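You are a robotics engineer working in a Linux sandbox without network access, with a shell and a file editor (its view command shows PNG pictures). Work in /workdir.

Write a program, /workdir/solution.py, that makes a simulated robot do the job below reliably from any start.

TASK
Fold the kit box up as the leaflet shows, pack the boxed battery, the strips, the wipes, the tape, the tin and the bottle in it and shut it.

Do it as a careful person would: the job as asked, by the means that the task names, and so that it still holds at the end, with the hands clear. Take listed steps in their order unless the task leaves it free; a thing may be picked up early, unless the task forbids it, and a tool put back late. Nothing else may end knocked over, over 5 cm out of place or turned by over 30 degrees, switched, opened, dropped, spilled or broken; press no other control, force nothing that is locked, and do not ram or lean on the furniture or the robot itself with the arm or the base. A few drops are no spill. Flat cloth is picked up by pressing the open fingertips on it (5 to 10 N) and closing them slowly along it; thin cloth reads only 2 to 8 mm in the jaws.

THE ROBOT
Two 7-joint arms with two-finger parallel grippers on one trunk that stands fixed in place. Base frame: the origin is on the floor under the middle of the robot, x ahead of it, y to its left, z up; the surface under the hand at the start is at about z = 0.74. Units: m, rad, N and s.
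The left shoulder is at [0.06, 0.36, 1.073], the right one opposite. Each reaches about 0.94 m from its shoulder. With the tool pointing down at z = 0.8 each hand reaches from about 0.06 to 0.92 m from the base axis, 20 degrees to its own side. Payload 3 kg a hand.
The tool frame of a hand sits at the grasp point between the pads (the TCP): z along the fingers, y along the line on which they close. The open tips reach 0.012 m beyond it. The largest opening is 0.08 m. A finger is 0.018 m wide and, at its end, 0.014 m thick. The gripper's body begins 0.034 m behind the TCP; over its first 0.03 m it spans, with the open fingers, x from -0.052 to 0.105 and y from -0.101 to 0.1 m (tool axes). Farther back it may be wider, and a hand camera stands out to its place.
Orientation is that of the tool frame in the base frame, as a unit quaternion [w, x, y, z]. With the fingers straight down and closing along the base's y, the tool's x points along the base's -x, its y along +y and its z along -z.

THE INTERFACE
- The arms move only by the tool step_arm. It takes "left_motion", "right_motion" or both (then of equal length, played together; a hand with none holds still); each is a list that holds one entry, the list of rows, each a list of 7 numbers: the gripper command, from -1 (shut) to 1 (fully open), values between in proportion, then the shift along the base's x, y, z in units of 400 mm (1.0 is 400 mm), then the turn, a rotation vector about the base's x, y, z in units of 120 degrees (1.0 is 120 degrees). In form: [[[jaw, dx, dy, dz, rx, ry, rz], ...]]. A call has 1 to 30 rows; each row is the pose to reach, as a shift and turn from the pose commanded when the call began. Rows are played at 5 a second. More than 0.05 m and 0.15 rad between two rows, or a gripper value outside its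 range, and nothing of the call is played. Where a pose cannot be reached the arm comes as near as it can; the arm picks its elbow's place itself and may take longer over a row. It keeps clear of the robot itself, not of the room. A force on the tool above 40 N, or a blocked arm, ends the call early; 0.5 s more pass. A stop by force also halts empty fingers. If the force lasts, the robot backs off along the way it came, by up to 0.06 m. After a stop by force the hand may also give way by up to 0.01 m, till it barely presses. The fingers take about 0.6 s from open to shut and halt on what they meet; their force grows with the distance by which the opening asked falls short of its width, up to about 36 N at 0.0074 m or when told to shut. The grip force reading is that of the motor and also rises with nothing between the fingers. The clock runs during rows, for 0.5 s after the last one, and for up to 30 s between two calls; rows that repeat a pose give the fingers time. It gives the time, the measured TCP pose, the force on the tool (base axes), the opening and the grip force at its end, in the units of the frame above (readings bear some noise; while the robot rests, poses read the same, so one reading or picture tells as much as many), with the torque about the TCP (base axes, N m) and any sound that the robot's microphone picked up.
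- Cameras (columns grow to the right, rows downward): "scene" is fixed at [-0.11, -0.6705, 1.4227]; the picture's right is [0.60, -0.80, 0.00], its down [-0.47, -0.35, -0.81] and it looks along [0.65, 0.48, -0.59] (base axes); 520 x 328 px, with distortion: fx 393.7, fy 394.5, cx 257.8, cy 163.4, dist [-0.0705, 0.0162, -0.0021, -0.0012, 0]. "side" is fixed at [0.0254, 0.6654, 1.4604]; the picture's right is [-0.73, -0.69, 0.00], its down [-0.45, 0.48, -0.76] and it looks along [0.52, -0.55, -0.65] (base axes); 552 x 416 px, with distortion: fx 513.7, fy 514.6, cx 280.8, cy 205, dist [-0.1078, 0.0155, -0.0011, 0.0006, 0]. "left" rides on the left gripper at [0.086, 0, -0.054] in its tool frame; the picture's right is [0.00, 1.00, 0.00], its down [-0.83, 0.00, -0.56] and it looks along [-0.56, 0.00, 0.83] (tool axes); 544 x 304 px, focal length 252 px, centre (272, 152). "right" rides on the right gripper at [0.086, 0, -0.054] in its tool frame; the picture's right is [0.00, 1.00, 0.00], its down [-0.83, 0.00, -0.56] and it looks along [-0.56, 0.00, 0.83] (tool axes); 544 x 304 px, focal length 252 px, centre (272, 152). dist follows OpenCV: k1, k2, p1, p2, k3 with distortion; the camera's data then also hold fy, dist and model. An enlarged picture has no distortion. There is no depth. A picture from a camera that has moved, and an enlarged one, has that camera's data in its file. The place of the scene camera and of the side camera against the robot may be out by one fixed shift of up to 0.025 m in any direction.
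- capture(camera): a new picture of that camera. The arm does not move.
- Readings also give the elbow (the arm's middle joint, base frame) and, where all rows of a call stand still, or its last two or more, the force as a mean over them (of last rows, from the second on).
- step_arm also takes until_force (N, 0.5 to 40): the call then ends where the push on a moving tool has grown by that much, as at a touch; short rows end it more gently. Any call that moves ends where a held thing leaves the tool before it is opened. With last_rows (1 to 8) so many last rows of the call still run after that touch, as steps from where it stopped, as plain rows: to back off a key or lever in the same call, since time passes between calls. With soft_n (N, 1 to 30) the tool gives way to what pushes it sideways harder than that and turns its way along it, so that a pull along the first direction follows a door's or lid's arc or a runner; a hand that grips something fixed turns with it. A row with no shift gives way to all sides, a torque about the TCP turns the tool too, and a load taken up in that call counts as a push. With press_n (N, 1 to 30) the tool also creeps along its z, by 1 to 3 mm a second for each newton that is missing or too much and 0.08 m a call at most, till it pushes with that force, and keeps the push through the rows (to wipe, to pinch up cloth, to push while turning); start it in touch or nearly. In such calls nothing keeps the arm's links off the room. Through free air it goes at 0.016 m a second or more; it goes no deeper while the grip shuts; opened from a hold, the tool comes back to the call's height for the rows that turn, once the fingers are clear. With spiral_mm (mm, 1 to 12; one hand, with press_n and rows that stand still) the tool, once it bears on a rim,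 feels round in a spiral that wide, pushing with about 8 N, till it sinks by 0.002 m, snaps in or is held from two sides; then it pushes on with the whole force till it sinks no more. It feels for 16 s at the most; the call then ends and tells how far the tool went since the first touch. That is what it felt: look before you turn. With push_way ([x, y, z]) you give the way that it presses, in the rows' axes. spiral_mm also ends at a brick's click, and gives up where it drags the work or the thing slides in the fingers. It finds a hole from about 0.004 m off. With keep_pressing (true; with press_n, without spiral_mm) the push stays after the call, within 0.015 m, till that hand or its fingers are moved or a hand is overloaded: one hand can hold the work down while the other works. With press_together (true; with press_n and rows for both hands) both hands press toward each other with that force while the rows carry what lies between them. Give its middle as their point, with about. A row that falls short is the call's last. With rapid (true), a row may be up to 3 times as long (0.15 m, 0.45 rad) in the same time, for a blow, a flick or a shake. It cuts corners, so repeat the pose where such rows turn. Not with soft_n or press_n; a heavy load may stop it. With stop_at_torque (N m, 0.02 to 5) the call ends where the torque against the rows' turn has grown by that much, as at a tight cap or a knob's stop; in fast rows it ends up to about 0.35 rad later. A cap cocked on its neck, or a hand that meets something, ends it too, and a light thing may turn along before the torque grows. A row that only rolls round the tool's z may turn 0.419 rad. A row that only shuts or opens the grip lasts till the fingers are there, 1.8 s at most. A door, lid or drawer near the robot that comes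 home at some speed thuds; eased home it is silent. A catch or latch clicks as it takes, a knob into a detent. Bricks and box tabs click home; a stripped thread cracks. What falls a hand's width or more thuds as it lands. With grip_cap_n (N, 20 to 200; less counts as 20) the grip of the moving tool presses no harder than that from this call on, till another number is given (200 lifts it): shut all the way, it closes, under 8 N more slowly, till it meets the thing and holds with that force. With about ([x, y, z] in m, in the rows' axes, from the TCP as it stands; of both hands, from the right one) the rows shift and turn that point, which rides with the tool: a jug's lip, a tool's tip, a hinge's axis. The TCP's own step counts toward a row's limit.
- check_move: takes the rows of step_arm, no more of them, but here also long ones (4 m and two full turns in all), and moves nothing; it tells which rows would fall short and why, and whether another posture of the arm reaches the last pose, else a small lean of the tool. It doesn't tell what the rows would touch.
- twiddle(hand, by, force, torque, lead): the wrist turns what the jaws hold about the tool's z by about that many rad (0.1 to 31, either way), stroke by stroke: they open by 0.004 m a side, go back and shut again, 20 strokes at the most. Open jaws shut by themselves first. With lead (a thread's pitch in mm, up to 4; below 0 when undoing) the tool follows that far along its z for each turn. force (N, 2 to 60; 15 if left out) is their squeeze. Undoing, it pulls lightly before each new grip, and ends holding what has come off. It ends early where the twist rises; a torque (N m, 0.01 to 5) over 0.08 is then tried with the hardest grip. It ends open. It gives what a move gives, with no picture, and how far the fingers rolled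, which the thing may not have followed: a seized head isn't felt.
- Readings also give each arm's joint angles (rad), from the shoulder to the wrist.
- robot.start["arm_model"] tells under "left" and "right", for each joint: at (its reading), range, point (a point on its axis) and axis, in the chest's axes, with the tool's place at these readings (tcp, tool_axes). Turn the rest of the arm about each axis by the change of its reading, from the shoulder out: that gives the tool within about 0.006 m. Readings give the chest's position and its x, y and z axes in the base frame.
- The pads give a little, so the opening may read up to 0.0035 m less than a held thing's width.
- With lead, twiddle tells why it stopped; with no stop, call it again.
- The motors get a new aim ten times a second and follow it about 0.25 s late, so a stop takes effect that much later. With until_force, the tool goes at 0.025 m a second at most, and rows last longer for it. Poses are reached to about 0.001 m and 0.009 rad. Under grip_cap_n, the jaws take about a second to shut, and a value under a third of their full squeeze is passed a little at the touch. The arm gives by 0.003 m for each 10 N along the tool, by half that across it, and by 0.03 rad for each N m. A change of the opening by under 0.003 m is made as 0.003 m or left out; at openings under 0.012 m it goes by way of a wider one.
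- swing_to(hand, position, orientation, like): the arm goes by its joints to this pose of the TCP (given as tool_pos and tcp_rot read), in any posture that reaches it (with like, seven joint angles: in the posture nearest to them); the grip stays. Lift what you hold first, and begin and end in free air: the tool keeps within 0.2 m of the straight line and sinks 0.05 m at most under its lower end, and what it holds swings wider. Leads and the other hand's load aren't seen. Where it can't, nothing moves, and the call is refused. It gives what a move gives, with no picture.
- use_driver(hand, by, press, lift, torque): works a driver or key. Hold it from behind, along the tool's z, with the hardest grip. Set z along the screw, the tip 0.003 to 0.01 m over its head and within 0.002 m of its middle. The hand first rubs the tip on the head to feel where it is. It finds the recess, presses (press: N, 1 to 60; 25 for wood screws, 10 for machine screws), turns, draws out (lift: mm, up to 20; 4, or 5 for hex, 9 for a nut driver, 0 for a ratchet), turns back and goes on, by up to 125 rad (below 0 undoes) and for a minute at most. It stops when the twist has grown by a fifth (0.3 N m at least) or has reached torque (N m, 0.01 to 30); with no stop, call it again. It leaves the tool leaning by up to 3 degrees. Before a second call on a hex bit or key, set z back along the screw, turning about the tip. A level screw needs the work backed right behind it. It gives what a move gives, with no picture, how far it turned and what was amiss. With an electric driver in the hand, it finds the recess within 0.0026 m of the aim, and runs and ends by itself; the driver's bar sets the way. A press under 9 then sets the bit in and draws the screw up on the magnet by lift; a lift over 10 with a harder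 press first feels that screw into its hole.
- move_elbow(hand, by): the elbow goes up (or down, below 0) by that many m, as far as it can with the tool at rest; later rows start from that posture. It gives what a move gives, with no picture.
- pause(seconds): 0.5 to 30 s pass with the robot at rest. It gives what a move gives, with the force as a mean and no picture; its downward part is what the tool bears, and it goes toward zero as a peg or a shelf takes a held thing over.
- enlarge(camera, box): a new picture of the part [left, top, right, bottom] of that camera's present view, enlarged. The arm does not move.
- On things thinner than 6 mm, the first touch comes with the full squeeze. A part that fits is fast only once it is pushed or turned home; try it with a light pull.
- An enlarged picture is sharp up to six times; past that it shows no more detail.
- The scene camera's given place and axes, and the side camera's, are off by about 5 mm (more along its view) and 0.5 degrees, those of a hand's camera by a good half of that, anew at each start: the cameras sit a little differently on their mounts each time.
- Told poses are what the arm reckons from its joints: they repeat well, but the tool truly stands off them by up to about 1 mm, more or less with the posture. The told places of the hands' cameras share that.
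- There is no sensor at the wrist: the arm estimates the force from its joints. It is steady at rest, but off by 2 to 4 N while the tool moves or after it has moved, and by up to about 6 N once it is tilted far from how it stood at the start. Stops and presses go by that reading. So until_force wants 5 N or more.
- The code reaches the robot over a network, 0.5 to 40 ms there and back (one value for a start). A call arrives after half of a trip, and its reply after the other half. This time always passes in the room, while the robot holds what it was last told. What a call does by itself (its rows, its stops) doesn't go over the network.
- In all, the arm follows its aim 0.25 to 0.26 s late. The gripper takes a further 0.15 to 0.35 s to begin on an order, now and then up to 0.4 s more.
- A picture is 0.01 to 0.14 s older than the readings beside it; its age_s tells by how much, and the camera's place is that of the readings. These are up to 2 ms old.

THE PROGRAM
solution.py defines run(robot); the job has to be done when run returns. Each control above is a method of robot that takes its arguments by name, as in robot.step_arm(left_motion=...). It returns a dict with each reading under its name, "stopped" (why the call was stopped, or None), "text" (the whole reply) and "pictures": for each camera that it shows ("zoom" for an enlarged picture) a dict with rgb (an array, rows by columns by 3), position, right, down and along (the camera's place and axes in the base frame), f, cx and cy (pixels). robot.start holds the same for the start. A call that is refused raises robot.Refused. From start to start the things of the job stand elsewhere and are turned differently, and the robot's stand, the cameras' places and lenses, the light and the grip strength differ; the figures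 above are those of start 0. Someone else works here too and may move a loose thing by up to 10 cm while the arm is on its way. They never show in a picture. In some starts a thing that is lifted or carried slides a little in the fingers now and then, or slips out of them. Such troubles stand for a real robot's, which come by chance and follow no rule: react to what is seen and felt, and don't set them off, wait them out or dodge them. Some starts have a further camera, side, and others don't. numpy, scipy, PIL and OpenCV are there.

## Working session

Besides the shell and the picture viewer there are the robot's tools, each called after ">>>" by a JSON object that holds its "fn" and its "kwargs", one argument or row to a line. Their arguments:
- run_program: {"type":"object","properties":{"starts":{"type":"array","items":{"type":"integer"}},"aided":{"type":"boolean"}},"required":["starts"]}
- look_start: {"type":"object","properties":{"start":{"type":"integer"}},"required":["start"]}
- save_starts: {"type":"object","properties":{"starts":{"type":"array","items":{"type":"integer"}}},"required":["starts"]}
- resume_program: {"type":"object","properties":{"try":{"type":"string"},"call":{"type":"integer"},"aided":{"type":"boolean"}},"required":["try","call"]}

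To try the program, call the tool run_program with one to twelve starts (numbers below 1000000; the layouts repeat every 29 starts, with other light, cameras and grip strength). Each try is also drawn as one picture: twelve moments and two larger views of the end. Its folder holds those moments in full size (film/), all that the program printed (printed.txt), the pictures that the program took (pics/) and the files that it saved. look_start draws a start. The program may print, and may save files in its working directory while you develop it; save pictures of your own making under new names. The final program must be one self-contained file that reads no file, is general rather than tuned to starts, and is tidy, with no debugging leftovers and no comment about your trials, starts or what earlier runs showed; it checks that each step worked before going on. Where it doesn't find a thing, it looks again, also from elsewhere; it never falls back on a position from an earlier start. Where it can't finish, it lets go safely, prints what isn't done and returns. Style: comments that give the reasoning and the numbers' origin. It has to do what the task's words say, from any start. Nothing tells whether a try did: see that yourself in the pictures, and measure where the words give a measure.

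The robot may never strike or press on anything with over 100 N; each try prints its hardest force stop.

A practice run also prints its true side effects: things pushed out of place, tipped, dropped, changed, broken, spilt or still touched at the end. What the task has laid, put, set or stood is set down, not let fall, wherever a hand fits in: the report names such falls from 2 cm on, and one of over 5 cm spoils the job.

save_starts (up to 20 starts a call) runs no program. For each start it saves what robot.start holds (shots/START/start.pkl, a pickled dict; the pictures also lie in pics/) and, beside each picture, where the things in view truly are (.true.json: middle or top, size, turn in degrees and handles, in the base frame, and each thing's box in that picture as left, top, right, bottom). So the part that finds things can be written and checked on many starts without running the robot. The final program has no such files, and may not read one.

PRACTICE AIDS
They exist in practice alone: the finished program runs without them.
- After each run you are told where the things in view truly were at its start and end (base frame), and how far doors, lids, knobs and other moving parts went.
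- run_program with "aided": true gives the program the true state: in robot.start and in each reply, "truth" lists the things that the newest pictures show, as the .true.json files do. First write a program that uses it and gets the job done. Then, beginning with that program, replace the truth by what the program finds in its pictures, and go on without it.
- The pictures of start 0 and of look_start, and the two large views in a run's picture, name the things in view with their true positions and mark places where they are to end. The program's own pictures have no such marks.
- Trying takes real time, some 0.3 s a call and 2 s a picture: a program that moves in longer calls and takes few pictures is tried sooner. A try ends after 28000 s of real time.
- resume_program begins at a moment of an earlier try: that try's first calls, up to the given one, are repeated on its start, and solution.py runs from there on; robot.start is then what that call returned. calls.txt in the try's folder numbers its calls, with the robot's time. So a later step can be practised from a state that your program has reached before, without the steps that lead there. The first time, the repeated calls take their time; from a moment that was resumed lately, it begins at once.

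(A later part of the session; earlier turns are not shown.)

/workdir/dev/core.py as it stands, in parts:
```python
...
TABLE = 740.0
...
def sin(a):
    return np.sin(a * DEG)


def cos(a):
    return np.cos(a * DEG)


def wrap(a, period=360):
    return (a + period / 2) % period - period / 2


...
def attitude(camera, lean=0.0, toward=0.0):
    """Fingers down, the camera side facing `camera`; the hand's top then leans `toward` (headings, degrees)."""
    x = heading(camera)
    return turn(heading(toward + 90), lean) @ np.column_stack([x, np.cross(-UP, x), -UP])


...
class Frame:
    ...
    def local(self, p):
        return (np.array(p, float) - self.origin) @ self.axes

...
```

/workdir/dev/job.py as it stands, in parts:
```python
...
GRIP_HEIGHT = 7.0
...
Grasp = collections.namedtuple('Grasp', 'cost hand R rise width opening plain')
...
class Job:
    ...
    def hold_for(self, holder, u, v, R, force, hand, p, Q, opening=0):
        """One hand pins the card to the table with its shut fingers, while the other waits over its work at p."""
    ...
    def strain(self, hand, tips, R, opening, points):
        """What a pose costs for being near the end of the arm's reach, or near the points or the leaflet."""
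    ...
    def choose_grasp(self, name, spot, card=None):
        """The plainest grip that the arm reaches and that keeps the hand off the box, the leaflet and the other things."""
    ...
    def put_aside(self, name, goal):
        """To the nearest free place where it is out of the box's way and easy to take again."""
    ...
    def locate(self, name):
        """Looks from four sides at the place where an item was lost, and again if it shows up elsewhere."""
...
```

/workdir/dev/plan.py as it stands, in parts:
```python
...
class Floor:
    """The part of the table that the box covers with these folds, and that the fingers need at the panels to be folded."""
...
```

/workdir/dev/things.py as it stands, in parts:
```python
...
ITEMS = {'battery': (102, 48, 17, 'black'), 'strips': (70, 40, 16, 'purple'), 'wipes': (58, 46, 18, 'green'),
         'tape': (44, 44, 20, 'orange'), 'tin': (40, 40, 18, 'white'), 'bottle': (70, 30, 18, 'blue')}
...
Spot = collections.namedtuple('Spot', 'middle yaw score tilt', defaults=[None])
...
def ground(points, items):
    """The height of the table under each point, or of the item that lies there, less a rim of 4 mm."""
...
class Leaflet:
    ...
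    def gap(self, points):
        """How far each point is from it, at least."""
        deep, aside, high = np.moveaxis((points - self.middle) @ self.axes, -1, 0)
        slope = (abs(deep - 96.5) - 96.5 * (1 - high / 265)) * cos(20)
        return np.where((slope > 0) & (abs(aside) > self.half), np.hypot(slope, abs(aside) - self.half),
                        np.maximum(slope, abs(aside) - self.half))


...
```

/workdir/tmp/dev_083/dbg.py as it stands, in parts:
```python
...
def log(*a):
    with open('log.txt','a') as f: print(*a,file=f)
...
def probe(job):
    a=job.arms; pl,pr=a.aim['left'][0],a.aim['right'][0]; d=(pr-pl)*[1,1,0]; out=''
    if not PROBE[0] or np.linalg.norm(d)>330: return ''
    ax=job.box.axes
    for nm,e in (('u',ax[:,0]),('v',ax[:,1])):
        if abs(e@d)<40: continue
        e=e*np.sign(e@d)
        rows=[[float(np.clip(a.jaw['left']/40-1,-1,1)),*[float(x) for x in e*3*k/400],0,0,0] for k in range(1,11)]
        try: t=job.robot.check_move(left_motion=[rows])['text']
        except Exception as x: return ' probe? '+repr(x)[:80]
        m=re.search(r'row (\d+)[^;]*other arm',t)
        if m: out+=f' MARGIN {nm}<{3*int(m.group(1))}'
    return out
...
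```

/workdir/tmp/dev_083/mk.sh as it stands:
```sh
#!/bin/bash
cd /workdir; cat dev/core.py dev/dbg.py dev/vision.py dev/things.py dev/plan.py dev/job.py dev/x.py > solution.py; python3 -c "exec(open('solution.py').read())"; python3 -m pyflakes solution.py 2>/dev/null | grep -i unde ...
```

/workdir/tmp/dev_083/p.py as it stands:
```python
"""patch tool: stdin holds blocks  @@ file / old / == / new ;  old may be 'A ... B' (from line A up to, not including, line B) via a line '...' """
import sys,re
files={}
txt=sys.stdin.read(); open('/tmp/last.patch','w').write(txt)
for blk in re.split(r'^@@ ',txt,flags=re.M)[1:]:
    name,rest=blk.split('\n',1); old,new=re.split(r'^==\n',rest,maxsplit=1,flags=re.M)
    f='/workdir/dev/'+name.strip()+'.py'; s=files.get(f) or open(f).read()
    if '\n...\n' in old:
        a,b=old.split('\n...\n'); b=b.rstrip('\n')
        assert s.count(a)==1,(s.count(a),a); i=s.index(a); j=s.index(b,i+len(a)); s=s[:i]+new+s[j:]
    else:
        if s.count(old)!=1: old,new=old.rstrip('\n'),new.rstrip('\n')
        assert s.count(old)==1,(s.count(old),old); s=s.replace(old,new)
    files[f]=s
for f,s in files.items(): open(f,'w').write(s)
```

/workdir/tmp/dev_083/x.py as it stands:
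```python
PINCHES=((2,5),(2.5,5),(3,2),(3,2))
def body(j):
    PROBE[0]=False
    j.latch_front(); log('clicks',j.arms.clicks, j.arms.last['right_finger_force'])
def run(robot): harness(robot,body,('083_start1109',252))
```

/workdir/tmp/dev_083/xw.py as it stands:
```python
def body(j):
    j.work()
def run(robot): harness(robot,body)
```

```bash
cd /workdir; for s in 1121 1122 1123 1124; do echo "--- $s"; grep -E "DROP|LIES|FALLEN|UPSET|drag |uncover|FAILED|FINISHED|Traceback" runs/085_start$s/log.txt | grep -v "forced drop" | sed -e 's/!!!! UPSET Upset//' -e 's/(#[0-9]*)//' -e 's/the force on the tool passed its limit//' -e 's/(the readings.*af//' | cut -c1-118 ; done | tail -n +17; echo; grep -A14 -m1 "==== lid" runs/085_start1121/log.txt | cut -c1-200; grep -A12 -m1 "==== count" runs/085_start1121/log.txt | cut -c1-160
```

```text
#557 FALLEN strips score 0.96 err [1.0, -0.0, 1.0] tilt 30 yaw 0 true [26.0, 107.0, 27.0] tilt 28 
#582 FALLEN strips score 0.95 err [2.0, 0.0, 1.0] tilt 0 yaw 1 true [-156.0, 100.0, 8.0] tilt 0 
  DROP wipes 13/21 [10.0, -61.0, 77.0]
  LIES wipes [56.0, -16.0, 12.0] tilt 180 yaw 109
#626 FALLEN wipes score 0.91 err [-1.0, 1.0, 2.0] tilt 8 yaw -1 true [57.0, -12.0, 12.0] tilt 180 
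#649 FALLEN wipes score 0.97 err [-0.0, 1.0, 1.0] tilt 0 yaw 0 true [49.0, -220.0, 9.0] tilt 180 
('the bottle is not in its place') ['pack']
('stopped in row 10 (right hand):  at 49 N (the readings are from a ['shut', 'move', 'play2', 'play']
('stopped in row 10 (right hand):  at 46 N (the readings are from a ['shut', 'move', 'play2', 'play']
('stopped in row 11 (right hand):  at 51 N (the readings are from a ['shut', 'move', 'play2', 'play']
('stopped in row 10 (right hand):  at 47 N (the readings are from a ['shut', 'move', 'play2', 'play']
('stopped in row 10 (right hand):  at 48 N (the readings are from a ['shut', 'move', 'play2', 'play']
('stopped in row 10 (right hand):  at 46 N (the readings are from a ['shut', 'move', 'play2', 'play']
FAILED lid
--- 1122
('stopped in row 26 (right hand):  at 40 N (the readings are from a ['fold_front', 'raise_front', 'move', 'play2', 'pl
  DROP battery 15/18 [-40.0, -26.0, 36.0]
  LIES battery [-42.0, -27.0, 11.0] tilt 0 yaw -1
#396 FALLEN battery score 0.93 err [-2.0, 1.0, 2.0] tilt 10 yaw 1 true [-41.0, -26.0, 11.0] tilt 0 
#417 FALLEN battery score 0.69 err [3.0, 3.0, 0.0] tilt 0 yaw 1 true [-183.0, -18.0, 8.0] tilt 0 
('the battery is not in its place') ['pack']
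  DROP wipes 11/18 [24.0, -37.0, 77.0]
  LIES wipes [31.0, -28.0, 21.0] tilt 18 yaw -175
#485 FALLEN wipes score 0.91 err [-1.0, 3.0, 2.0] tilt 15 yaw 0 true [31.0, -27.0, 21.0] tilt 18 
#506 FALLEN wipes score 0.95 err [1.0, 3.0, 1.0] tilt 2 yaw 0 true [25.0, -140.0, 9.0] tilt 0 
  DROP bottle 11/30 [-0.0, 234.0, 189.0]
  LIES bottle [-3.0, 91.0, 15.0] tilt 14 yaw 0
#580 FALLEN bottle score 0.87 err [1.0, 0.0, 2.0] tilt 28 yaw 0 true [-4.0, 90.0, 15.0] tilt 14 
#604 FALLEN bottle score 0.82 err [-1.0, -0.0, -0.0] tilt 0 yaw 2 true [-171.0, 90.0, 9.0] tilt 0 
('the back wall has been knocked down') []
#623 FALLEN bottle score 0.82 err [1.0, 1.0, 0.0] tilt 0 yaw -1 true [-171.0, 90.0, 9.0] tilt 0 
#661 FALLEN bottle score 0.82 err [-0.0, 1.0, 0.0] tilt 0 yaw 0 true [-171.0, 91.0, 9.0] tilt 0 
FINISHED
--- 1123
  DROP wipes 16/19 [50.0, 5.0, 36.0]
  LIES wipes [50.0, 3.0, 12.0] tilt 0 yaw -1
#426 FALLEN wipes score 0.89 err [-1.0, 1.0, 2.0] tilt 8 yaw -2 true [52.0, 4.0, 12.0] tilt 0 
#448 FALLEN wipes score 0.94 err [0.0, 1.0, 0.0] tilt 0 yaw 0 true [51.0, -154.0, 9.0] tilt 0 
  DROP tin 16/20 [54.0, 54.0, 47.0]
  LIES tin [55.0, 55.0, 12.0] tilt 0 yaw 53
#508 FALLEN tin score 0.94 err [0.0, 1.0, -3.0] tilt 0 yaw  true [57.0, 55.0, 12.0] tilt 0 
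#531 FALLEN tin score 0.83 err [0.0, 1.0, 0.0] tilt 0 yaw  true [34.0, -167.0, 9.0] tilt 0 
  DROP bottle 21/29 [-46.0, 54.0, 69.0]
  LIES bottle [-43.0, 52.0, 24.0] tilt 52 yaw -107
#575 FALLEN bottle score 0.91 err [-1.0, 2.0, -3.0] tilt 35 yaw 2 true [-43.0, 52.0, 24.0] tilt 52 
('the bottle is not between the fingers') ['recover', 'put_aside', 'pick']
#600 FALLEN bottle score 0.76 err [6.0, 1.0, 4.0] tilt 86 yaw 1 true [-45.0, 53.0, 18.0] tilt 90 
#623 FALLEN bottle score 0.80 err [5.0, -1.0, 6.0] tilt 83 yaw 1 true [-224.0, 36.0, 15.0] tilt 90 
  drag [35. -3.  0.] 7 strain 0 True
#639 FALLEN bottle score 0.79 err [5.0, -1.0, 5.0] tilt 85 yaw 0 true [-224.0, 36.0, 15.0] tilt 90 
  drag [35. -5.  0.] 7 strain 0 True
#655 FALLEN bottle score 0.83 err [1.0, 0.0, 0.0] tilt 0 yaw -2 true [-201.0, 33.0, 9.0] tilt 180 
  drag [ 16. -13.   0.] 8 strain 0 False
#673 FALLEN bottle score 0.83 err [1.0, 0.0, 0.0] tilt 0 yaw 0 true [-191.0, 26.0, 9.0] tilt 180 
  drag [ 5. -1.  0.] 6 strain 0 False
#691 FALLEN bottle score 0.82 err [1.0, 1.0, 0.0] tilt 0 yaw 0 true [-187.0, 25.0, 9.0] tilt 180 
  drag [ 2. -5.  0.] 6 strain 0 False
('the bottle cannot be taken where it has fallen') ['recover']
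#717 FALLEN bottle score 0.83 err [1.0, -0.0, 0.0] tilt 0 yaw 0 true [-185.0, 22.0, 9.0] tilt 180 
('there is no room to take the bottle') ['pack', 'pick', 'approach']
#737 FALLEN bottle score 0.81 err [2.0, -1.0, 0.0] tilt 2 yaw 0 true [-185.0, 22.0, 9.0] tilt 180 
('there is no room to take the bottle') ['pack', 'pick', 'approach']
#756 FALLEN bottle score 0.82 err [1.0, -1.0, 0.0] tilt 0 yaw -1 true [-185.0, 22.0, 9.0] tilt 180 
('there is no room to take the bottle') ['pack', 'pick', 'approach']
FAILED bottle
  LIES bottle [-185.0, 22.0, 9.0] tilt 180 yaw -99
--- 1124
  DROP battery 11/16 [-40.0, -26.0, 63.0]
  LIES battery [-40.0, -24.0, 11.0] tilt 0 yaw 180
#387 FALLEN battery score 0.93 err [-2.0, 0.0, 0.0] tilt 0 yaw 0 true [-39.0, -24.0, 11.0] tilt 0 
#408 FALLEN battery score 0.73 err [15.0, -0.0, 0.0] tilt 0 yaw 0 true [-177.0, -23.0, 8.0] tilt 0 
  DROP tin 8/26 [-155.0, -123.0, 61.0]
  LIES tin [-153.0, -115.0, 9.0] tilt 0 yaw -132
#512 FALLEN tin score 0.85 err [1.0, -0.0, 0.0] tilt 0 yaw  true [-153.0, -116.0, 9.0] tilt 0 
  DROP bottle 10/25 [0.0, 213.0, 189.0]
  LIES bottle [8.0, 88.0, 15.0] tilt 13 yaw -1
#557 FALLEN bottle score 0.80 err [1.0, -0.0, -2.0] tilt 0 yaw 1 true [7.0, 88.0, 15.0] tilt 13 
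  drag [17. 10.  0.] 15 strain 1 False
#575 FALLEN bottle score 0.81 err [1.0, -2.0, -1.0] tilt 6 yaw 1 true [20.0, 94.0, 12.0] tilt 0 
  drag [0. 5. 0.] 107 strain 1 False
#594 FALLEN bottle score 0.83 err [1.0, -1.0, -0.0] tilt 7 yaw -1 true [20.0, 98.0, 12.0] tilt 0 
  drag [ 5. -0.  0.] 107 strain 1 False
#613 FALLEN bottle score 0.83 err [3.0, -0.0, -0.0] tilt 5 yaw -1 true [24.0, 98.0, 12.0] tilt 0 
  drag [ 5. -0.  0.] 106 strain 1 False
#632 FALLEN bottle score 0.82 err [3.0, -1.0, -2.0] tilt 2 yaw 1 true [28.0, 98.0, 12.0] tilt 0 
  drag [-17. -10.   0.] 106 strain 1 False
#650 FALLEN bottle score 0.79 err [1.0, -0.0, -2.0] tilt 0 yaw 2 true [15.0, 91.0, 12.0] tilt 0 
  drag [-3. -4.  0.] 105 strain 1 False
('the bottle cannot be taken where it has fallen') ['recover']
#676 FALLEN bottle score 0.77 err [1.0, -1.0, -1.0] tilt 0 yaw 2 true [13.0, 87.0, 12.0] tilt 0 
  drag [-17.  30.   0.] 5 strain 1 False
#695 FALLEN bottle score 0.84 err [2.0, -1.0, -1.0] tilt 7 yaw 2 true [-2.0, 112.0, 12.0] tilt 0 
#717 FALLEN bottle score 0.79 err [2.0, -1.0, 0.0] tilt 0 yaw -2 true [-166.0, 98.0, 9.0] tilt 0 
('the back wall has been knocked down') []
#736 FALLEN bottle score 0.79 err [2.0, 0.0, 0.0] tilt 0 yaw -3 true [-165.0, 98.0, 9.0] tilt 0 
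#782 FALLEN bottle score 0.80 err [1.0, -0.0, 0.0] tilt 0 yaw 1 true [-164.0, 101.0, 9.0] tilt 0 
FINISHED

==== lid #734 t=1320
plan [518.  46.] 181 [] -10.0
#737 check share 0.72 +-1.0 moved [-0.6, -0.8],-0.1 err [-1.1, 0.3],-0.1
#742 slid down: t=1342 r(-13.0,108.7,34.9) F(2,-1,0) op0.0 l(-0.2,-98.0,38.4) F(-2,-2,1) op0.0 back=78 lid=8
#743 upright: t=1344 r(-12.6,99.2,36.8) F(1,1,-1) op0.0 l(-0.2,-98.4,38.3) F(-2,-5,0) op0.0 back=87 lid=5
#744 turned: t=1351 r(8.9,102.0,37.3) F(2,3,0) op0.0 l(-0.3,-98.0,38.5) F(-3,-4,0) op0.0 back=91
   #745 STOP stopped in row 10 (right hand): the force on the tool passed its limit at 49 N (the readings are from after the stop); the commanded pose is now the measured on
!!!! UPSET Upset('stopped in row 10 (right hand): the force on the tool passed its limit at 49 N (the readings are from a ['shut', 'move', 'play2', 'play']
==== lid #745 t=1353
#752 inspect share 0.92 +-0.5 moved [-0.1, -5.6],-0.3 err [-0.1, 0.7],-0.0 flap=79/74 near wing=96/84 back=40 lid=21/17
lid slope 185.5 0.2
plan [519.  52.] 181 [] -10.0
#755 check share 0.58 +-0.8 moved [-0.9, 1.7],-0.0 err [-1.0, 2.4],-0.0
#760 slid down: t=1382 r(-11.1,119.6,27.3) F(1,-2,0) op0.0 l(-0.1,-98.0,39.8) F(-2,-2,1) op0.0 back=65 lid=22
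#761 upright: t=1384 r(-12.4,96.3,35.6) F(0,2,-1) op0.0 l(-0.2,-99.0,39.6) F(-1,-4,-0) op0.0 off(1,-1,0d,tilt0) back=91
==== count #729 t=1315
plan [518.  46.] 181 [] -10.0
#734 inspect share 0.99 +-0.4 moved [0.0, 0.1],0.0 err [-0.4, 1.1],-0.2 near wing=96/87
count battery [0.84, 0.81]
count strips [0.92, 0.88]
count wipes [0.77, 0.68]
count tape [0.84, 0.87]
count tin [0.64, 0.49]
count bottle [0.79, 0.88]
==== lid #734 t=1320
plan [518.  46.] 181 [] -10.0
#737 check share 0.72 +-1.0 moved [-0.6, -0.8],-0.1 err [-1.1, 0.3],-0.1
#742 slid down: t=1342 r(-13.0,108.7,34.9) F(2,-1,0) op0.0 l(-0.2,-98.0,38.4) F(-2,-2,1) op0.0 back=78 lid=8
```

View /workdir/runs/085_start1121/film.png

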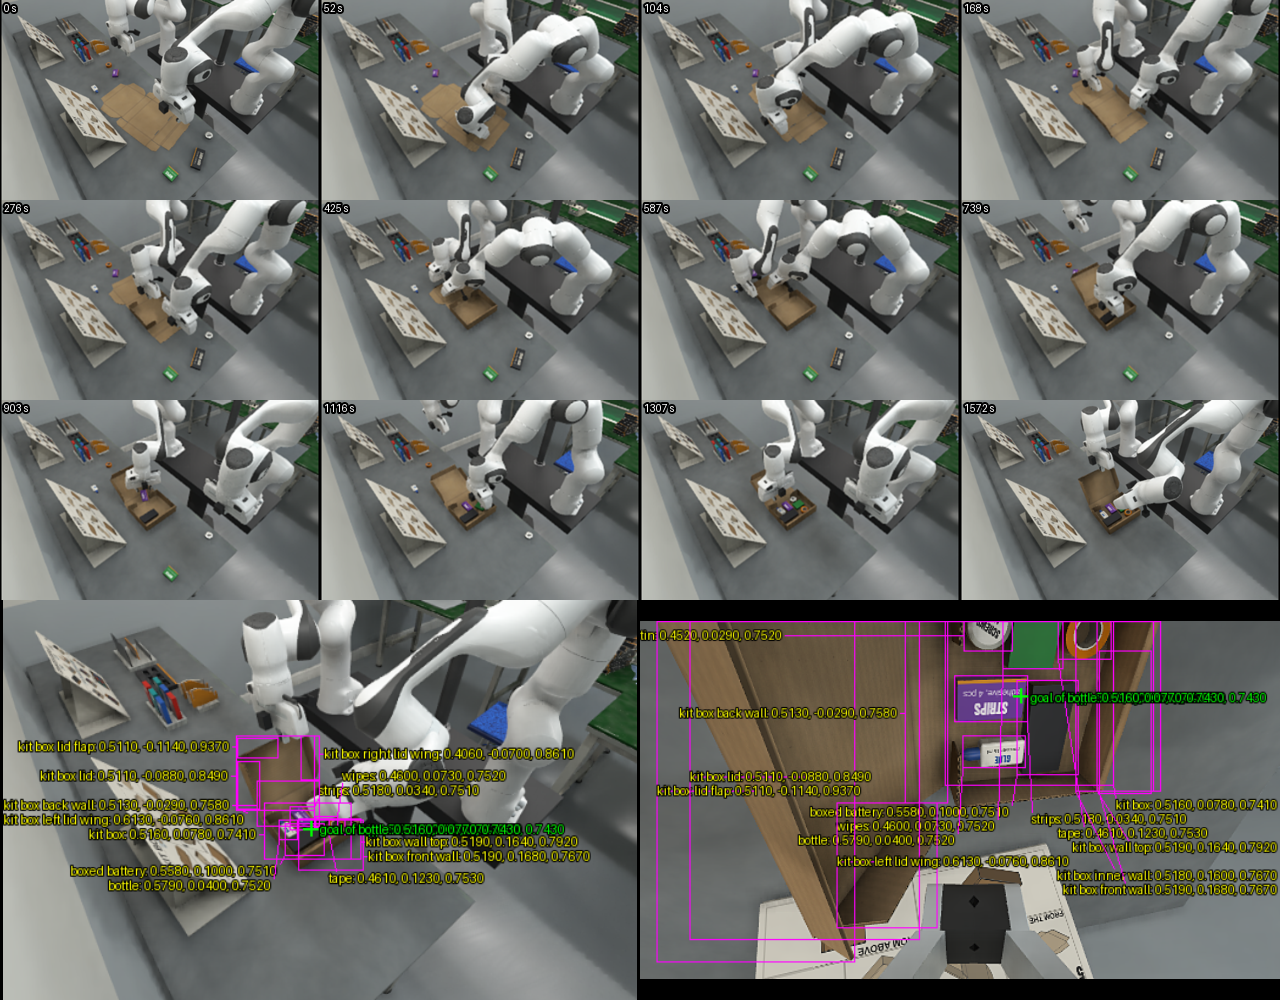

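```bash
cd /workdir; for s in 1121 1113 1115 1118; do echo "--- $s"; grep -nE "Rwing|near wing=|==== (near wing|far wing|back|lid|count)" runs/085_start$s/log.txt | sed -E 's/t=[0-9]+ .* op[0-9.]+ //; s/share.*err \[[^]]*\],[-0-9.]+//' | cut -c1-110 | uniq -f2 | head -24; done
```

```text
--- 1121
103:==== near wing #244 t=441
112:==== near wing #263 t=466
120:#290 lifted: Rwing=31
121:#293 58: Rwing=54
122:#294 folded: Rwing=164
123:#301 inspect  near wing=103/97
124:==== far wing #301 t=536
127:#310 holding: off(-0,-1,-1d,tilt0) Rwing=87
134:#332 inspect  near wing=96/87 far wing=94
135:==== back #332 t=595
146:#368 inspect  near wing=96/87 back=37
157:#386 inspect  near wing=96/87
180:#451 inspect  near wing=96/87 back=31 lid=2/3
187:#474 inspect  near wing=96/87
229:#616 inspect  near wing=96/87 back=24
271:#729 inspect  near wing=96/87
273:==== count #729 t=1315
275:#734 inspect  near wing=96/87
282:==== lid #734 t=1320
290:==== lid #745 t=1353
291:#752 inspect  flap=79/74 near wing=96/84 back=40 lid=21/17
300:==== lid #763 t=1393
302:#771 inspect  flap=87/74 near wing=96/79 lid=19/18
311:==== lid #782 t=1436
--- 1113
118:==== near wing #283 t=494
125:#303 lifted: off(-2,-0,-0d,tilt0) Rwing=31
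126:#306 58: off(-2,-0,1d,tilt0) Rwing=55
127:#307 folded: off(-2,-0,1d,tilt0) Rwing=162
128:#314 inspect  inner=92/89 near wing=118/96
129:==== far wing #314 t=552
132:#323 holding: Rwing=88
139:#345 inspect  inner=92/89 near wing=96/88
140:==== back #345 t=609
151:#381 inspect  near wing=96/88 back=37 lid=-1/-0
169:#415 inspect  near wing=96/88 back=28 lid=-3/-2
193:#483 inspect  near wing=96/88
250:==== count #656 t=1189
252:#661 inspect  near wing=96/88
259:==== lid #661 t=1196
271:#692 inspect  near wing=96/88 lid=89/91
--- 1115
108:==== near wing #268 t=471
115:#288 lifted: off(-2,0,-0d,tilt0) Rwing=30
116:#291 58: off(-2,0,-0d,tilt0) Rwing=56
117:#292 folded: off(-2,0,-0d,tilt0) Rwing=164
118:#299 inspect  near wing=119/97
119:==== far wing #299 t=528
122:#308 holding: off(0,2,-0d,tilt0) Rwing=89
128:==== far wing #319 t=559
129:#326 inspect  near wing=96/89 far wing=13
136:#347 inspect  near wing=96/89
137:==== back #347 t=610
148:#383 inspect  near wing=96/89 back=37
171:#427 inspect  near wing=96/89 back=35
201:#506 inspect  near wing=96/89 back=24 lid=-1/1
225:#572 inspect  near wing=96/89
241:==== count #615 t=1096
243:#620 inspect  front=88/89 near wing=96/89
250:==== lid #620 t=1103
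262:#651 inspect  near wing=96/89 lid=90/92
--- 1118
109:==== near wing #269 t=473
116:#289 lifted: off(-2,-1,0d,tilt0) Rwing=31
117:#292 58: off(-2,-1,0d,tilt0) Rwing=56
118:#293 folded: off(-2,-1,0d,tilt0) Rwing=161
119:#300 inspect  near wing=118/96
120:==== far wing #300 t=531
123:#309 holding: Rwing=87
130:#331 inspect  near wing=96/87 far wing=94
131:==== back #331 t=589
142:#367 inspect  near wing=96/87 back=36 lid=-0/-0
154:#386 inspect  near wing=96/87
173:#440 inspect  near wing=96/87 back=26
210:#539 inspect  near wing=96/87
231:==== count #601 t=1080
234:#607 inspect  near wing=96/87
241:==== lid #607 t=1089
253:#638 inspect  near wing=96/88 lid=90/92
```

```bash
cd /workdir; for s in 1120 1122; do awk '/==== battery/{f=1} /==== strips/{f=0} f' runs/085_start$s/log.txt | grep -E "====|grasp|seen|UPSET|FALLEN|aside" | tail -n 12 | cut -c1-150; done; grep -B7 -A10 "bottle is not in its" runs/085_start1121/log.txt | grep -E "====|grasp|seen|UPSET|set:" | cut -c1-150
```

```text
==== battery #351 t=660
#368 FALLEN battery score 0.94 err [-3.0, -2.0, -0.0] tilt 2 yaw 1 true [-31.0, -44.0, 11.0] tilt 0 (#368)
#387 FALLEN battery score 0.91 err [-3.0, -1.0, -0.0] tilt 4 yaw 0 true [-31.0, -28.0, 11.0] tilt 0 (#387)
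#404 FALLEN battery score 0.89 err [-4.0, -1.0, 0.0] tilt 8 yaw -1 true [-31.0, -21.0, 11.0] tilt 0 (#404)
aside battery [640.          69.20673769 748.5       ] 0 1.4445413629311294
grasp battery [496.  65. 752.] 0 cost 8.2 left 180 62 3.5 True
#425 FALLEN battery score 0.61 err [9.0, 1.0, 1.0] tilt 0 yaw -1 true [-176.0, -27.0, 8.0] tilt 0 (#425)
grasp battery [628.  68. 748.] 0 cost 0.0 left 180 70 -1.5 True
  seen battery [] ([-176.0, -27.0, 8.0], 0)
  seen battery [(0.94, [2.5, 0.9, 0.5], 0)] ([-49.0, -26.0, 11.0], 0)
!!!! UPSET Upset('the battery is not in its place') ['pack']
==== battery #440 t=821
==== battery #379 t=702
#396 FALLEN battery score 0.93 err [-2.0, 1.0, 2.0] tilt 10 yaw 1 true [-41.0, -26.0, 11.0] tilt 0 (#396)
aside battery [692.        70.480092 748.5     ] 0 1.423650832027076
grasp battery [550.  77. 753.] -180 cost 12.1 left 180 58 3.5 True
#417 FALLEN battery score 0.69 err [3.0, 3.0, 0.0] tilt 0 yaw 1 true [-183.0, -18.0, 8.0] tilt 0 (#417)
grasp battery [687.  68. 748.] 0 cost 0.0 left 180 70 -1.5 True
  seen battery [(0.65, [-16.0, -1.1, 0.5], 1)] ([-183.0, -18.0, 8.0], 0)
grasp battery [674.  70. 748.] 0 cost 0.0 left 180 70 -1.5 True
  seen battery [(0.63, [-7.7, -0.4, 0.5], -1)] ([-183.0, -18.0, 8.0], 0)
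  seen battery [(0.94, [1.5, -0.9, 0.5], 1)] ([-47.0, -27.0, 11.0], 0)
!!!! UPSET Upset('the battery is not in its place') ['pack']
==== battery #434 t=798
#704 set: t=1280 r(-179.1,371.2,11.2) F(-0,3,-1) op29.4 
grasp bottle [ 707. -320.  749.] 180 cost 0.0 right 180 52 -2.0 True
  seen bottle [(0.92, [-3.7, -0.4, 0.0], 1)] ([-180.0, 371.0, 9.0], 0)
#718 set: t=1301 r(-60.6,40.0,23.8) F(-1,1,-0) op29.4 
  seen bottle [(0.89, [-2.0, 9.6, -7.0], 0)] ([-60.0, 37.0, 19.0], 17)
!!!! UPSET Upset('the bottle is not in its place') ['pack']
==== bottle #722 t=1305
==== count #729 t=1315
```

```bash
cd /workdir; python3 dev/p.py <<'E'
@@ job
            self.hold_for(self.F, 78, 224,
==
            self.hold_for(self.F, 69, 224,
@@ job
(0, 4, 0)) < (99, 82, 48)).all()
==
(0, 4, 0)) < (95, 82, 48)).all()
@@ job
        for (camera, across, skew), lean, spare, shallow in itertools.product(sides, (0, 15, -15, 28, -28), (22, 10, 5),
...
        for grasp in sorted(grasps
==
        leans = [(lean, 0) for lean in (0, 15, -15, 28, -28)] + [(12, 90), (12, -90)] * (spot.tilt is not None)
        for (camera, across, skew), (lean, aside), spare, shallow in itertools.product(sides, leans, (22, 10, 5), (0, 5)):
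            cost = abs(wrap(camera - 180)) / 120 + 3 * (lean != 0) + abs(lean) / 15 + 4 * (across != width) + skew / 3 + 60 * (skew > 38)
            cost += {22: 0, 10: 1, 5: 4}[spare] + shallow / 2 + 4 * (aside != 0)
            opening = min(across + spare + skew / 2, 80)
            # Leaning, the fingers' lowest corner has to stay off the ground.
            corner = max((opening / 2 + 14) * sin(lean) - 5, 0) if aside else 9 * abs(sin(lean))
            grasps.append(Grasp(cost, hand, attitude(camera, lean, camera + aside), GRIP_HEIGHT - height / 2 + corner + shallow,
                                across, opening, lean == 0 and across == width))
@@ job
        if not grasp.plain:
            # The hand won't stand as it does when it takes the item again, so its body needs room all round.
            costs += np.maximum(115 - Floor(self.folds).gap(self.box.local(places)), 0) / 5
==
        # In the shadow of a wall the item would be hard to make out.
        beside = Floor(self.folds).gap(self.box.local(places))
        costs += np.maximum(length / 2 + 60 - beside, 0) / 25 * ('front' in self.done)
        if not grasp.plain:
            # The hand won't stand as it does when it takes the item again, so its body needs room all round.
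            costs += np.maximum(115 - np.minimum(beside, self.leaflet.gap(places)), 0) / 5
@@ job
            elif level < cos(20) or spot.middle[2] > lying + 7 or room < 10:
                self.put_aside(name, self.box)
            else:
                self.items[name] = Spot(np.r_[spot.middle[:2], lying], spot.yaw, spot.score)
                return
==
            elif level < cos(20) or spot.middle[2] > flat.middle[2] + 7 or room < 10 or self.choose_grasp(name, flat).cost > 30:
                self.put_aside(name, self.box)
            else:
                self.items[name] = flat
                return
@@ job
            spot, lying = self.locate(name), TABLE + ITEMS[name][2] / 2
==
            spot = self.locate(name)
            flat = Spot(np.r_[spot.middle[:2], TABLE + ITEMS[name][2] / 2], spot.yaw, spot.score)
@@ job
            if not spot or spot.score < 0.45:
                break
==
            if not spot or spot.score < (0.3 if np.linalg.norm((spot.middle - near)[:2]) < 15 else 0.45):
                break
E
cp dev/xw.py dev/x.py; bash dev/mk.sh; python3 dev/mock.py 0 4 22 6; grep -h -A12 "==== far wing" runs/08[01]_start*/log.txt | grep -o "#[0-9]* [a-z0-9 .]*:.*MARGIN.*" | sed -E 's/:.*MARGIN/ MARGIN/; s/#[0-9]+ //' | sort | uniq -c | sort -rn | head -20
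```

```text
09:50:39
0 done 20 of 20 t=818 calls 393 cpu 8
4 done 20 of 20 t=814 calls 391 cpu 8
22 done 20 of 20 t=850 calls 412 cpu 8
6 done 20 of 20 t=818 calls 397 cpu 8
```

```bash
cd /workdir; sed -i 's/if not PROBE\[0\] or np.linalg.norm(d)>330/if not PROBE[0] and len(job.done)!=10 or np.linalg.norm(d)>330/' dev/dbg.py; cp dev/xd.py dev/x.py; bash dev/mk.sh
cat > dev/dl.sh <<'E'
#!/bin/bash
# short digest of a forced-drop batch: dl.sh RUN
for d in /workdir/runs/$1_start*; do echo "--- ${d##*start}"; grep -E "DROP|LIES|UPSET|drag |uncover|FAILED|Traceback" $d/log.txt | grep -v "forced drop" | sed -E -e 's/!!!! UPSET Upset//' -e 's/the force on the tool passed its limit//' -e 's/\(the readings[^[]*//' -e 's/\.0//g' -e 's/ strain.*//' -e "s/'//g" | cut -c1-100 | awk '/DROP/{printf "%s ->",$0;next} /LIES/{$1="";$2=""} {print}'; done
E
chmod +x dev/dl.sh
```

```text
09:51:23
```

>>> {"fn": "run_program", "kwargs": {
  "starts": [1125,1126,1127,1128,1129,1130,1131,1132,1133,1134,1135,1137],
  "aided": true
}}

```text
start 1125: the program ran to its end; ended at 1533 s after 840 calls; force stops 0; side effects: none; picture: runs/086_start1125/film.png
truly, at the start (base frame, m): kit box middle [0.485, 0.023, 0.741], turned 159.0 degrees; boxed battery middle [0.574, 0.259, 0.748], turned 175.0 degrees; kit box inside top [0.485, 0.022, 0.743], turned 159.0 degrees; strips middle [0.489, -0.477, 0.748], turned -64.0 degrees; wipes middle [0.554, 0.381, 0.749], turned 107.0 degrees; tape middle [0.358, -0.352, 0.75], turned -18.0 degrees; tin middle [0.339, 0.232, 0.749], turned -165.0 degrees; bottle middle [0.615, -0.427, 0.749], turned 113.0 degrees; kit box inner wall middle [0.547, 0.182, 0.741], turned to -0.0 degrees (shut 90.0, open 0.0); kit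 box wall top middle [0.537, 0.156, 0.741], turned to -0.0 degrees (shut 90.0, open 0.0); kit box left lid wing middle [0.517, -0.232, 0.741], turned to 0.0 degrees (shut 90.0, open 0.0); kit box front wall middle [0.526, 0.13, 0.741], turned to -0.0 degrees (shut 90.0, open 0.0); kit box left front ear middle [0.649, 0.083, 0.741], turned to -0.0 degrees (shut 90.0, open 0.0); box leaflet middle [0.813, 0.04, 0.873], turned -101.0 degrees; kit box left back ear middle [0.567, -0.13, 0.741], turned to 0.0 degrees (shut 90.0, open 0.0); kit box right front ear middle [0.404, 0.178, 0.741], turned to -0.0 degrees (shut 90.0, open 0.0)
truly, at the end (base frame, m): kit box middle [0.476, 0.022, 0.741], turned -171.0 degrees; boxed battery middle [0.509, 0.057, 0.751], turned -173.0 degrees; kit box inside top [0.477, 0.02, 0.743], turned -171.0 degrees; strips middle [0.484, -0.007, 0.751], turned 97.0 degrees; wipes middle [0.423, 0.006, 0.752], turned -170.0 degrees; tape middle [0.413, 0.059, 0.753], turned -35.0 degrees; tin middle [0.429, -0.044, 0.752], turned 114.0 degrees; bottle middle [0.54, -0.011, 0.752], turned 99.0 degrees; kit box wall top middle [0.463, 0.107, 0.792], turned to 86.6 degrees (shut 90.0, open 0.0); kit box right front ear middle [0.386, 0.095, 0.767], turned to 89.6 degrees (shut 90.0, open 0.0); kit box lid flap middle [0.464, 0.099, 0.773], turned to 88.0 degrees (shut 90.0, open 0.0); kit box right lid wing middle [0.378, 0.003, 0.773], turned to 96.6 degrees (shut 90.0, open 0.0); kit box front wall middle [0.462, 0.11, 0.767], turned to 89.4 degrees (shut 90.0, open 0.0); kit box inner wall middle [0.463, 0.103, 0.767], turned to 92.6 degrees (shut 90.0, open 0.0); kit box lid middle [0.477, 0.015, 0.793], turned to 91.6 degrees (shut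 90.0, open 0.0); kit box right side middle [0.371, 0.005, 0.767], turned to 89.2 degrees (shut 90.0, open 0.0)
truly, parts that move: kit box inner wall turns from 90 (shut) to 0 (open) degrees: -0 at the start, -2.8 to 109.7 on the way, 92.6 at the end; kit box wall top turns from 90 (shut) to 0 (open) degrees: -0 at the start, -0.3 to 97.8 on the way, 86.6 at the end; kit box left lid wing turns from 90 (shut) to 0 (open) degrees: 0 at the start, 0 to 159.8 on the way, 94 at the end; kit box front wall turns from 90 (shut) to 0 (open) degrees: -0 at the start, -0.8 to 91.4 on the way, 89.4 at the end; kit box left front ear turns from 90 (shut) to 0 (open) degrees: -0 at the start, -23.7 to 151.5 on the way, 89.6 at the end; kit box left back ear turns from 90 (shut) to 0 (open) degrees: 0 at the start, -8.8 to 154 on the way, 89.7 at the end; kit box right front ear turns from 90 (shut) to 0 (open) degrees: -0 at the start, -36.7 to 151.8 on the way, 89.6 at the end; kit box lid flap turns from 90 (shut) to 0 (open) degrees: 0 at the start, 0 to 126.5 on the way, 88 at the end

start 1126: the program ran to its end; ended at 1301 s after 727 calls; force stops 0; side effects: none; picture: runs/086_start1126/film.png
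truly, at the start (base frame, m): kit box middle [0.54, -0.055, 0.741], turned 178.0 degrees; boxed battery middle [0.885, 0.107, 0.748], turned 117.0 degrees; kit box inside top [0.54, -0.057, 0.743], turned 178.0 degrees; strips middle [0.638, -0.566, 0.748], turned -31.0 degrees; wipes middle [0.61, 0.209, 0.749], turned 32.0 degrees; tape middle [0.536, -0.47, 0.75], turned 71.0 degrees; tin middle [0.479, 0.349, 0.749], turned 94.0 degrees; bottle middle [0.418, -0.393, 0.749], turned -64.0 degrees; kit box inner wall middle [0.547, 0.115, 0.741], turned to -0.0 degrees (shut 90.0, open 0.0); kit box lid middle [0.531, -0.278, 0.741], turned to 0.0 degrees (shut 90.0, open 0.0); kit box wall top middle [0.546, 0.087, 0.741], turned to -0.0 degrees (shut 90.0, open 0.0); kit box front wall middle [0.545, 0.059, 0.741], turned to -0.0 degrees (shut 90.0, open 0.0); kit box lid flap middle [0.526, -0.383, 0.741], turned to 0.0 degrees (shut 90.0, open 0.0); kit box right lid wing middle [0.409, -0.277, 0.741], turned to 0.0 degrees (shut 90.0, open 0.0); kit box back wall middle [0.535, -0.17, 0.741], turned to -0.0 degrees (shut 90.0, open 0.0); kit box left front ear middle [0.676, 0.054, 0.741], turned to -0.0 degrees (shut 90.0, open 0.0)
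truly, at the end (base frame, m): kit box middle [0.513, 0.049, 0.741], turned -178.0 degrees; boxed battery middle [0.551, 0.076, 0.751], turned -178.0 degrees; kit box inside top [0.513, 0.047, 0.743], turned -178.0 degrees; strips middle [0.521, 0.008, 0.751], turned 92.0 degrees; wipes middle [0.463, 0.041, 0.752], turned 2.0 degrees; tape middle [0.458, 0.095, 0.753], turned 66.0 degrees; tin middle [0.462, -0.01, 0.752], turned -172.0 degrees; bottle middle [0.576, 0.015, 0.752], turned -88.0 degrees; kit box wall top middle [0.51, 0.135, 0.792], turned to 88.4 degrees (shut 90.0, open 0.0); kit box right front ear middle [0.433, 0.132, 0.767], turned to 89.6 degrees (shut 90.0, open 0.0); kit box lid flap middle [0.511, 0.127, 0.774], turned to 88.2 degrees (shut 90.0, open 0.0); kit box right lid wing middle [0.413, 0.042, 0.774], turned to 95.5 degrees (shut 90.0, open 0.0); kit box front wall middle [0.51, 0.138, 0.767], turned to 89.4 degrees (shut 90.0, open 0.0); kit box inner wall middle [0.51, 0.131, 0.767], turned to 90.8 degrees (shut 90.0, open 0.0); kit box lid middle [0.513, 0.042, 0.793], turned to 91.4 degrees (shut 90.0, open 0.0); kit box right side middle [0.406, 0.045, 0.767], turned to 89.2 degrees (shut 90.0, open 0.0)
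truly, parts that move: kit box inner wall turns from 90 (shut) to 0 (open) degrees: -0 at the start, -3.2 to 109 on the way, 90.8 at the end; kit box lid turns from 90 (shut) to 0 (open) degrees: 0 at the start, -0.8 to 91.4 on the way, 91.4 at the end; kit box wall top turns from 90 (shut) to 0 (open) degrees: -0 at the start, -0.3 to 97.7 on the way, 88.4 at the end; kit box front wall turns from 90 (shut) to 0 (open) degrees: -0 at the start, -0.3 to 90.7 on the way, 89.4 at the end; kit box lid flap turns from 90 (shut) to 0 (open) degrees: 0 at the start, 0 to 128.4 on the way, 88.2 at the end; kit box right lid wing turns from 90 (shut) to 0 (open) degrees: 0 at the start, -0.1 to 162.6 on the way, 95.5 at the end; kit box back wall turns from 90 (shut) to 0 (open) degrees: -0 at the start, -0.1 to 90.6 on the way, 87.7 at the end; kit box left front ear turns from 90 (shut) to 0 (open) degrees: -0 at the start, -22.1 to 150.3 on the way, 89.6 at the end

start 1127: the program ran to its end; ended at 1118 s after 628 calls; force stops 0; side effects: none; picture: runs/086_start1127/film.png
truly, at the start (base frame, m): kit box middle [0.512, 0.007, 0.741], turned -175.0 degrees; boxed battery middle [0.358, 0.357, 0.748], turned -61.0 degrees; kit box inside top [0.512, 0.005, 0.743], turned -175.0 degrees; strips middle [0.551, -0.423, 0.748], turned 120.0 degrees; wipes middle [0.648, 0.294, 0.749], turned 49.0 degrees; tape middle [0.397, -0.51, 0.75], turned -51.0 degrees; tin middle [0.496, 0.251, 0.749], turned 1.0 degrees; bottle middle [0.361, -0.371, 0.749], turned 123.0 degrees; kit box lid flap middle [0.54, -0.32, 0.741], turned to 0.0 degrees (shut 90.0, open 0.0); kit box left lid wing middle [0.652, -0.209, 0.741], turned to 0.0 degrees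 (shut 90.0, open 0.0); kit box inner wall middle [0.497, 0.177, 0.741], turned to -0.0 degrees (shut 90.0, open 0.0); kit box lid middle [0.531, -0.216, 0.741], turned to 0.0 degrees (shut 90.0, open 0.0); kit box wall top middle [0.5, 0.149, 0.741], turned to -0.0 degrees (shut 90.0, open 0.0); kit box front wall middle [0.502, 0.121, 0.741], turned to -0.0 degrees (shut 90.0, open 0.0); kit box left front ear middle [0.633, 0.132, 0.741], turned to -0.0 degrees (shut 90.0, open 0.0); kit box right front ear middle [0.371, 0.11, 0.741], turned to -0.0 degrees (shut 90.0, open 0.0)
truly, at the end (base frame, m): kit box middle [0.47, 0.022, 0.741], turned -168.0 degrees; boxed battery middle [0.503, 0.055, 0.751], turned 12.0 degrees; kit box inside top [0.47, 0.02, 0.743], turned -168.0 degrees; strips middle [0.481, -0.013, 0.751], turned -78.0 degrees; wipes middle [0.421, 0.007, 0.752], turned 12.0 degrees; tape middle [0.407, 0.056, 0.753], turned 16.0 degrees; tin middle [0.429, -0.044, 0.752], turned -55.0 degrees; bottle middle [0.535, 0.001, 0.752], turned -78.0 degrees; kit box wall top middle [0.452, 0.106, 0.792], turned to 88.6 degrees (shut 90.0, open 0.0); kit box right front ear middle [0.376, 0.09, 0.767], turned to 89.6 degrees (shut 90.0, open 0.0); kit box lid flap middle [0.454, 0.098, 0.774], turned to 88.2 degrees (shut 90.0, open 0.0); kit box right lid wing middle [0.373, -0.002, 0.774], turned to 97.1 degrees (shut 90.0, open 0.0); kit box front wall middle [0.452, 0.109, 0.767], turned to 89.4 degrees (shut 90.0, open 0.0); kit box inner wall middle [0.453, 0.102, 0.767], turned to 90.6 degrees (shut 90.0, open 0.0); kit box lid middle [0.472, 0.015, 0.793], turned to 91.3 degrees (shut 90.0, open 0.0); kit box right side middle [0.366, 0.0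, 0.767], turned to 89.2 degrees (shut 90.0, open 0.0)
truly, parts that move: kit box lid flap turns from 90 (shut) to 0 (open) degrees: 0 at the start, 0 to 127.2 on the way, 88.2 at the end; kit box left lid wing turns from 90 (shut) to 0 (open) degrees: 0 at the start, -0.1 to 160 on the way, 94.1 at the end; kit box inner wall turns from 90 (shut) to 0 (open) degrees: -0 at the start, -3.2 to 103.1 on the way, 90.6 at the end; kit box lid turns from 90 (shut) to 0 (open) degrees: 0 at the start, -0.1 to 91.3 on the way, 91.3 at the end; kit box wall top turns from 90 (shut) to 0 (open) degrees: -0 at the start, -0.3 to 97.8 on the way, 88.6 at the end; kit box front wall turns from 90 (shut) to 0 (open) degrees: -0 at the start, -0.1 to 90.9 on the way, 89.4 at the end; kit box left front ear turns from 90 (shut) to 0 (open) degrees: -0 at the start, -22 to 149.6 on the way, 89.6 at the end; kit box right front ear turns from 90 (shut) to 0 (open) degrees: -0 at the start, -16.5 to 151.8 on the way, 89.6 at the end

start 1128: the program ran to its end; ended at 1385 s after 759 calls; force stops 0; side effects: none; picture: runs/086_start1128/film.png
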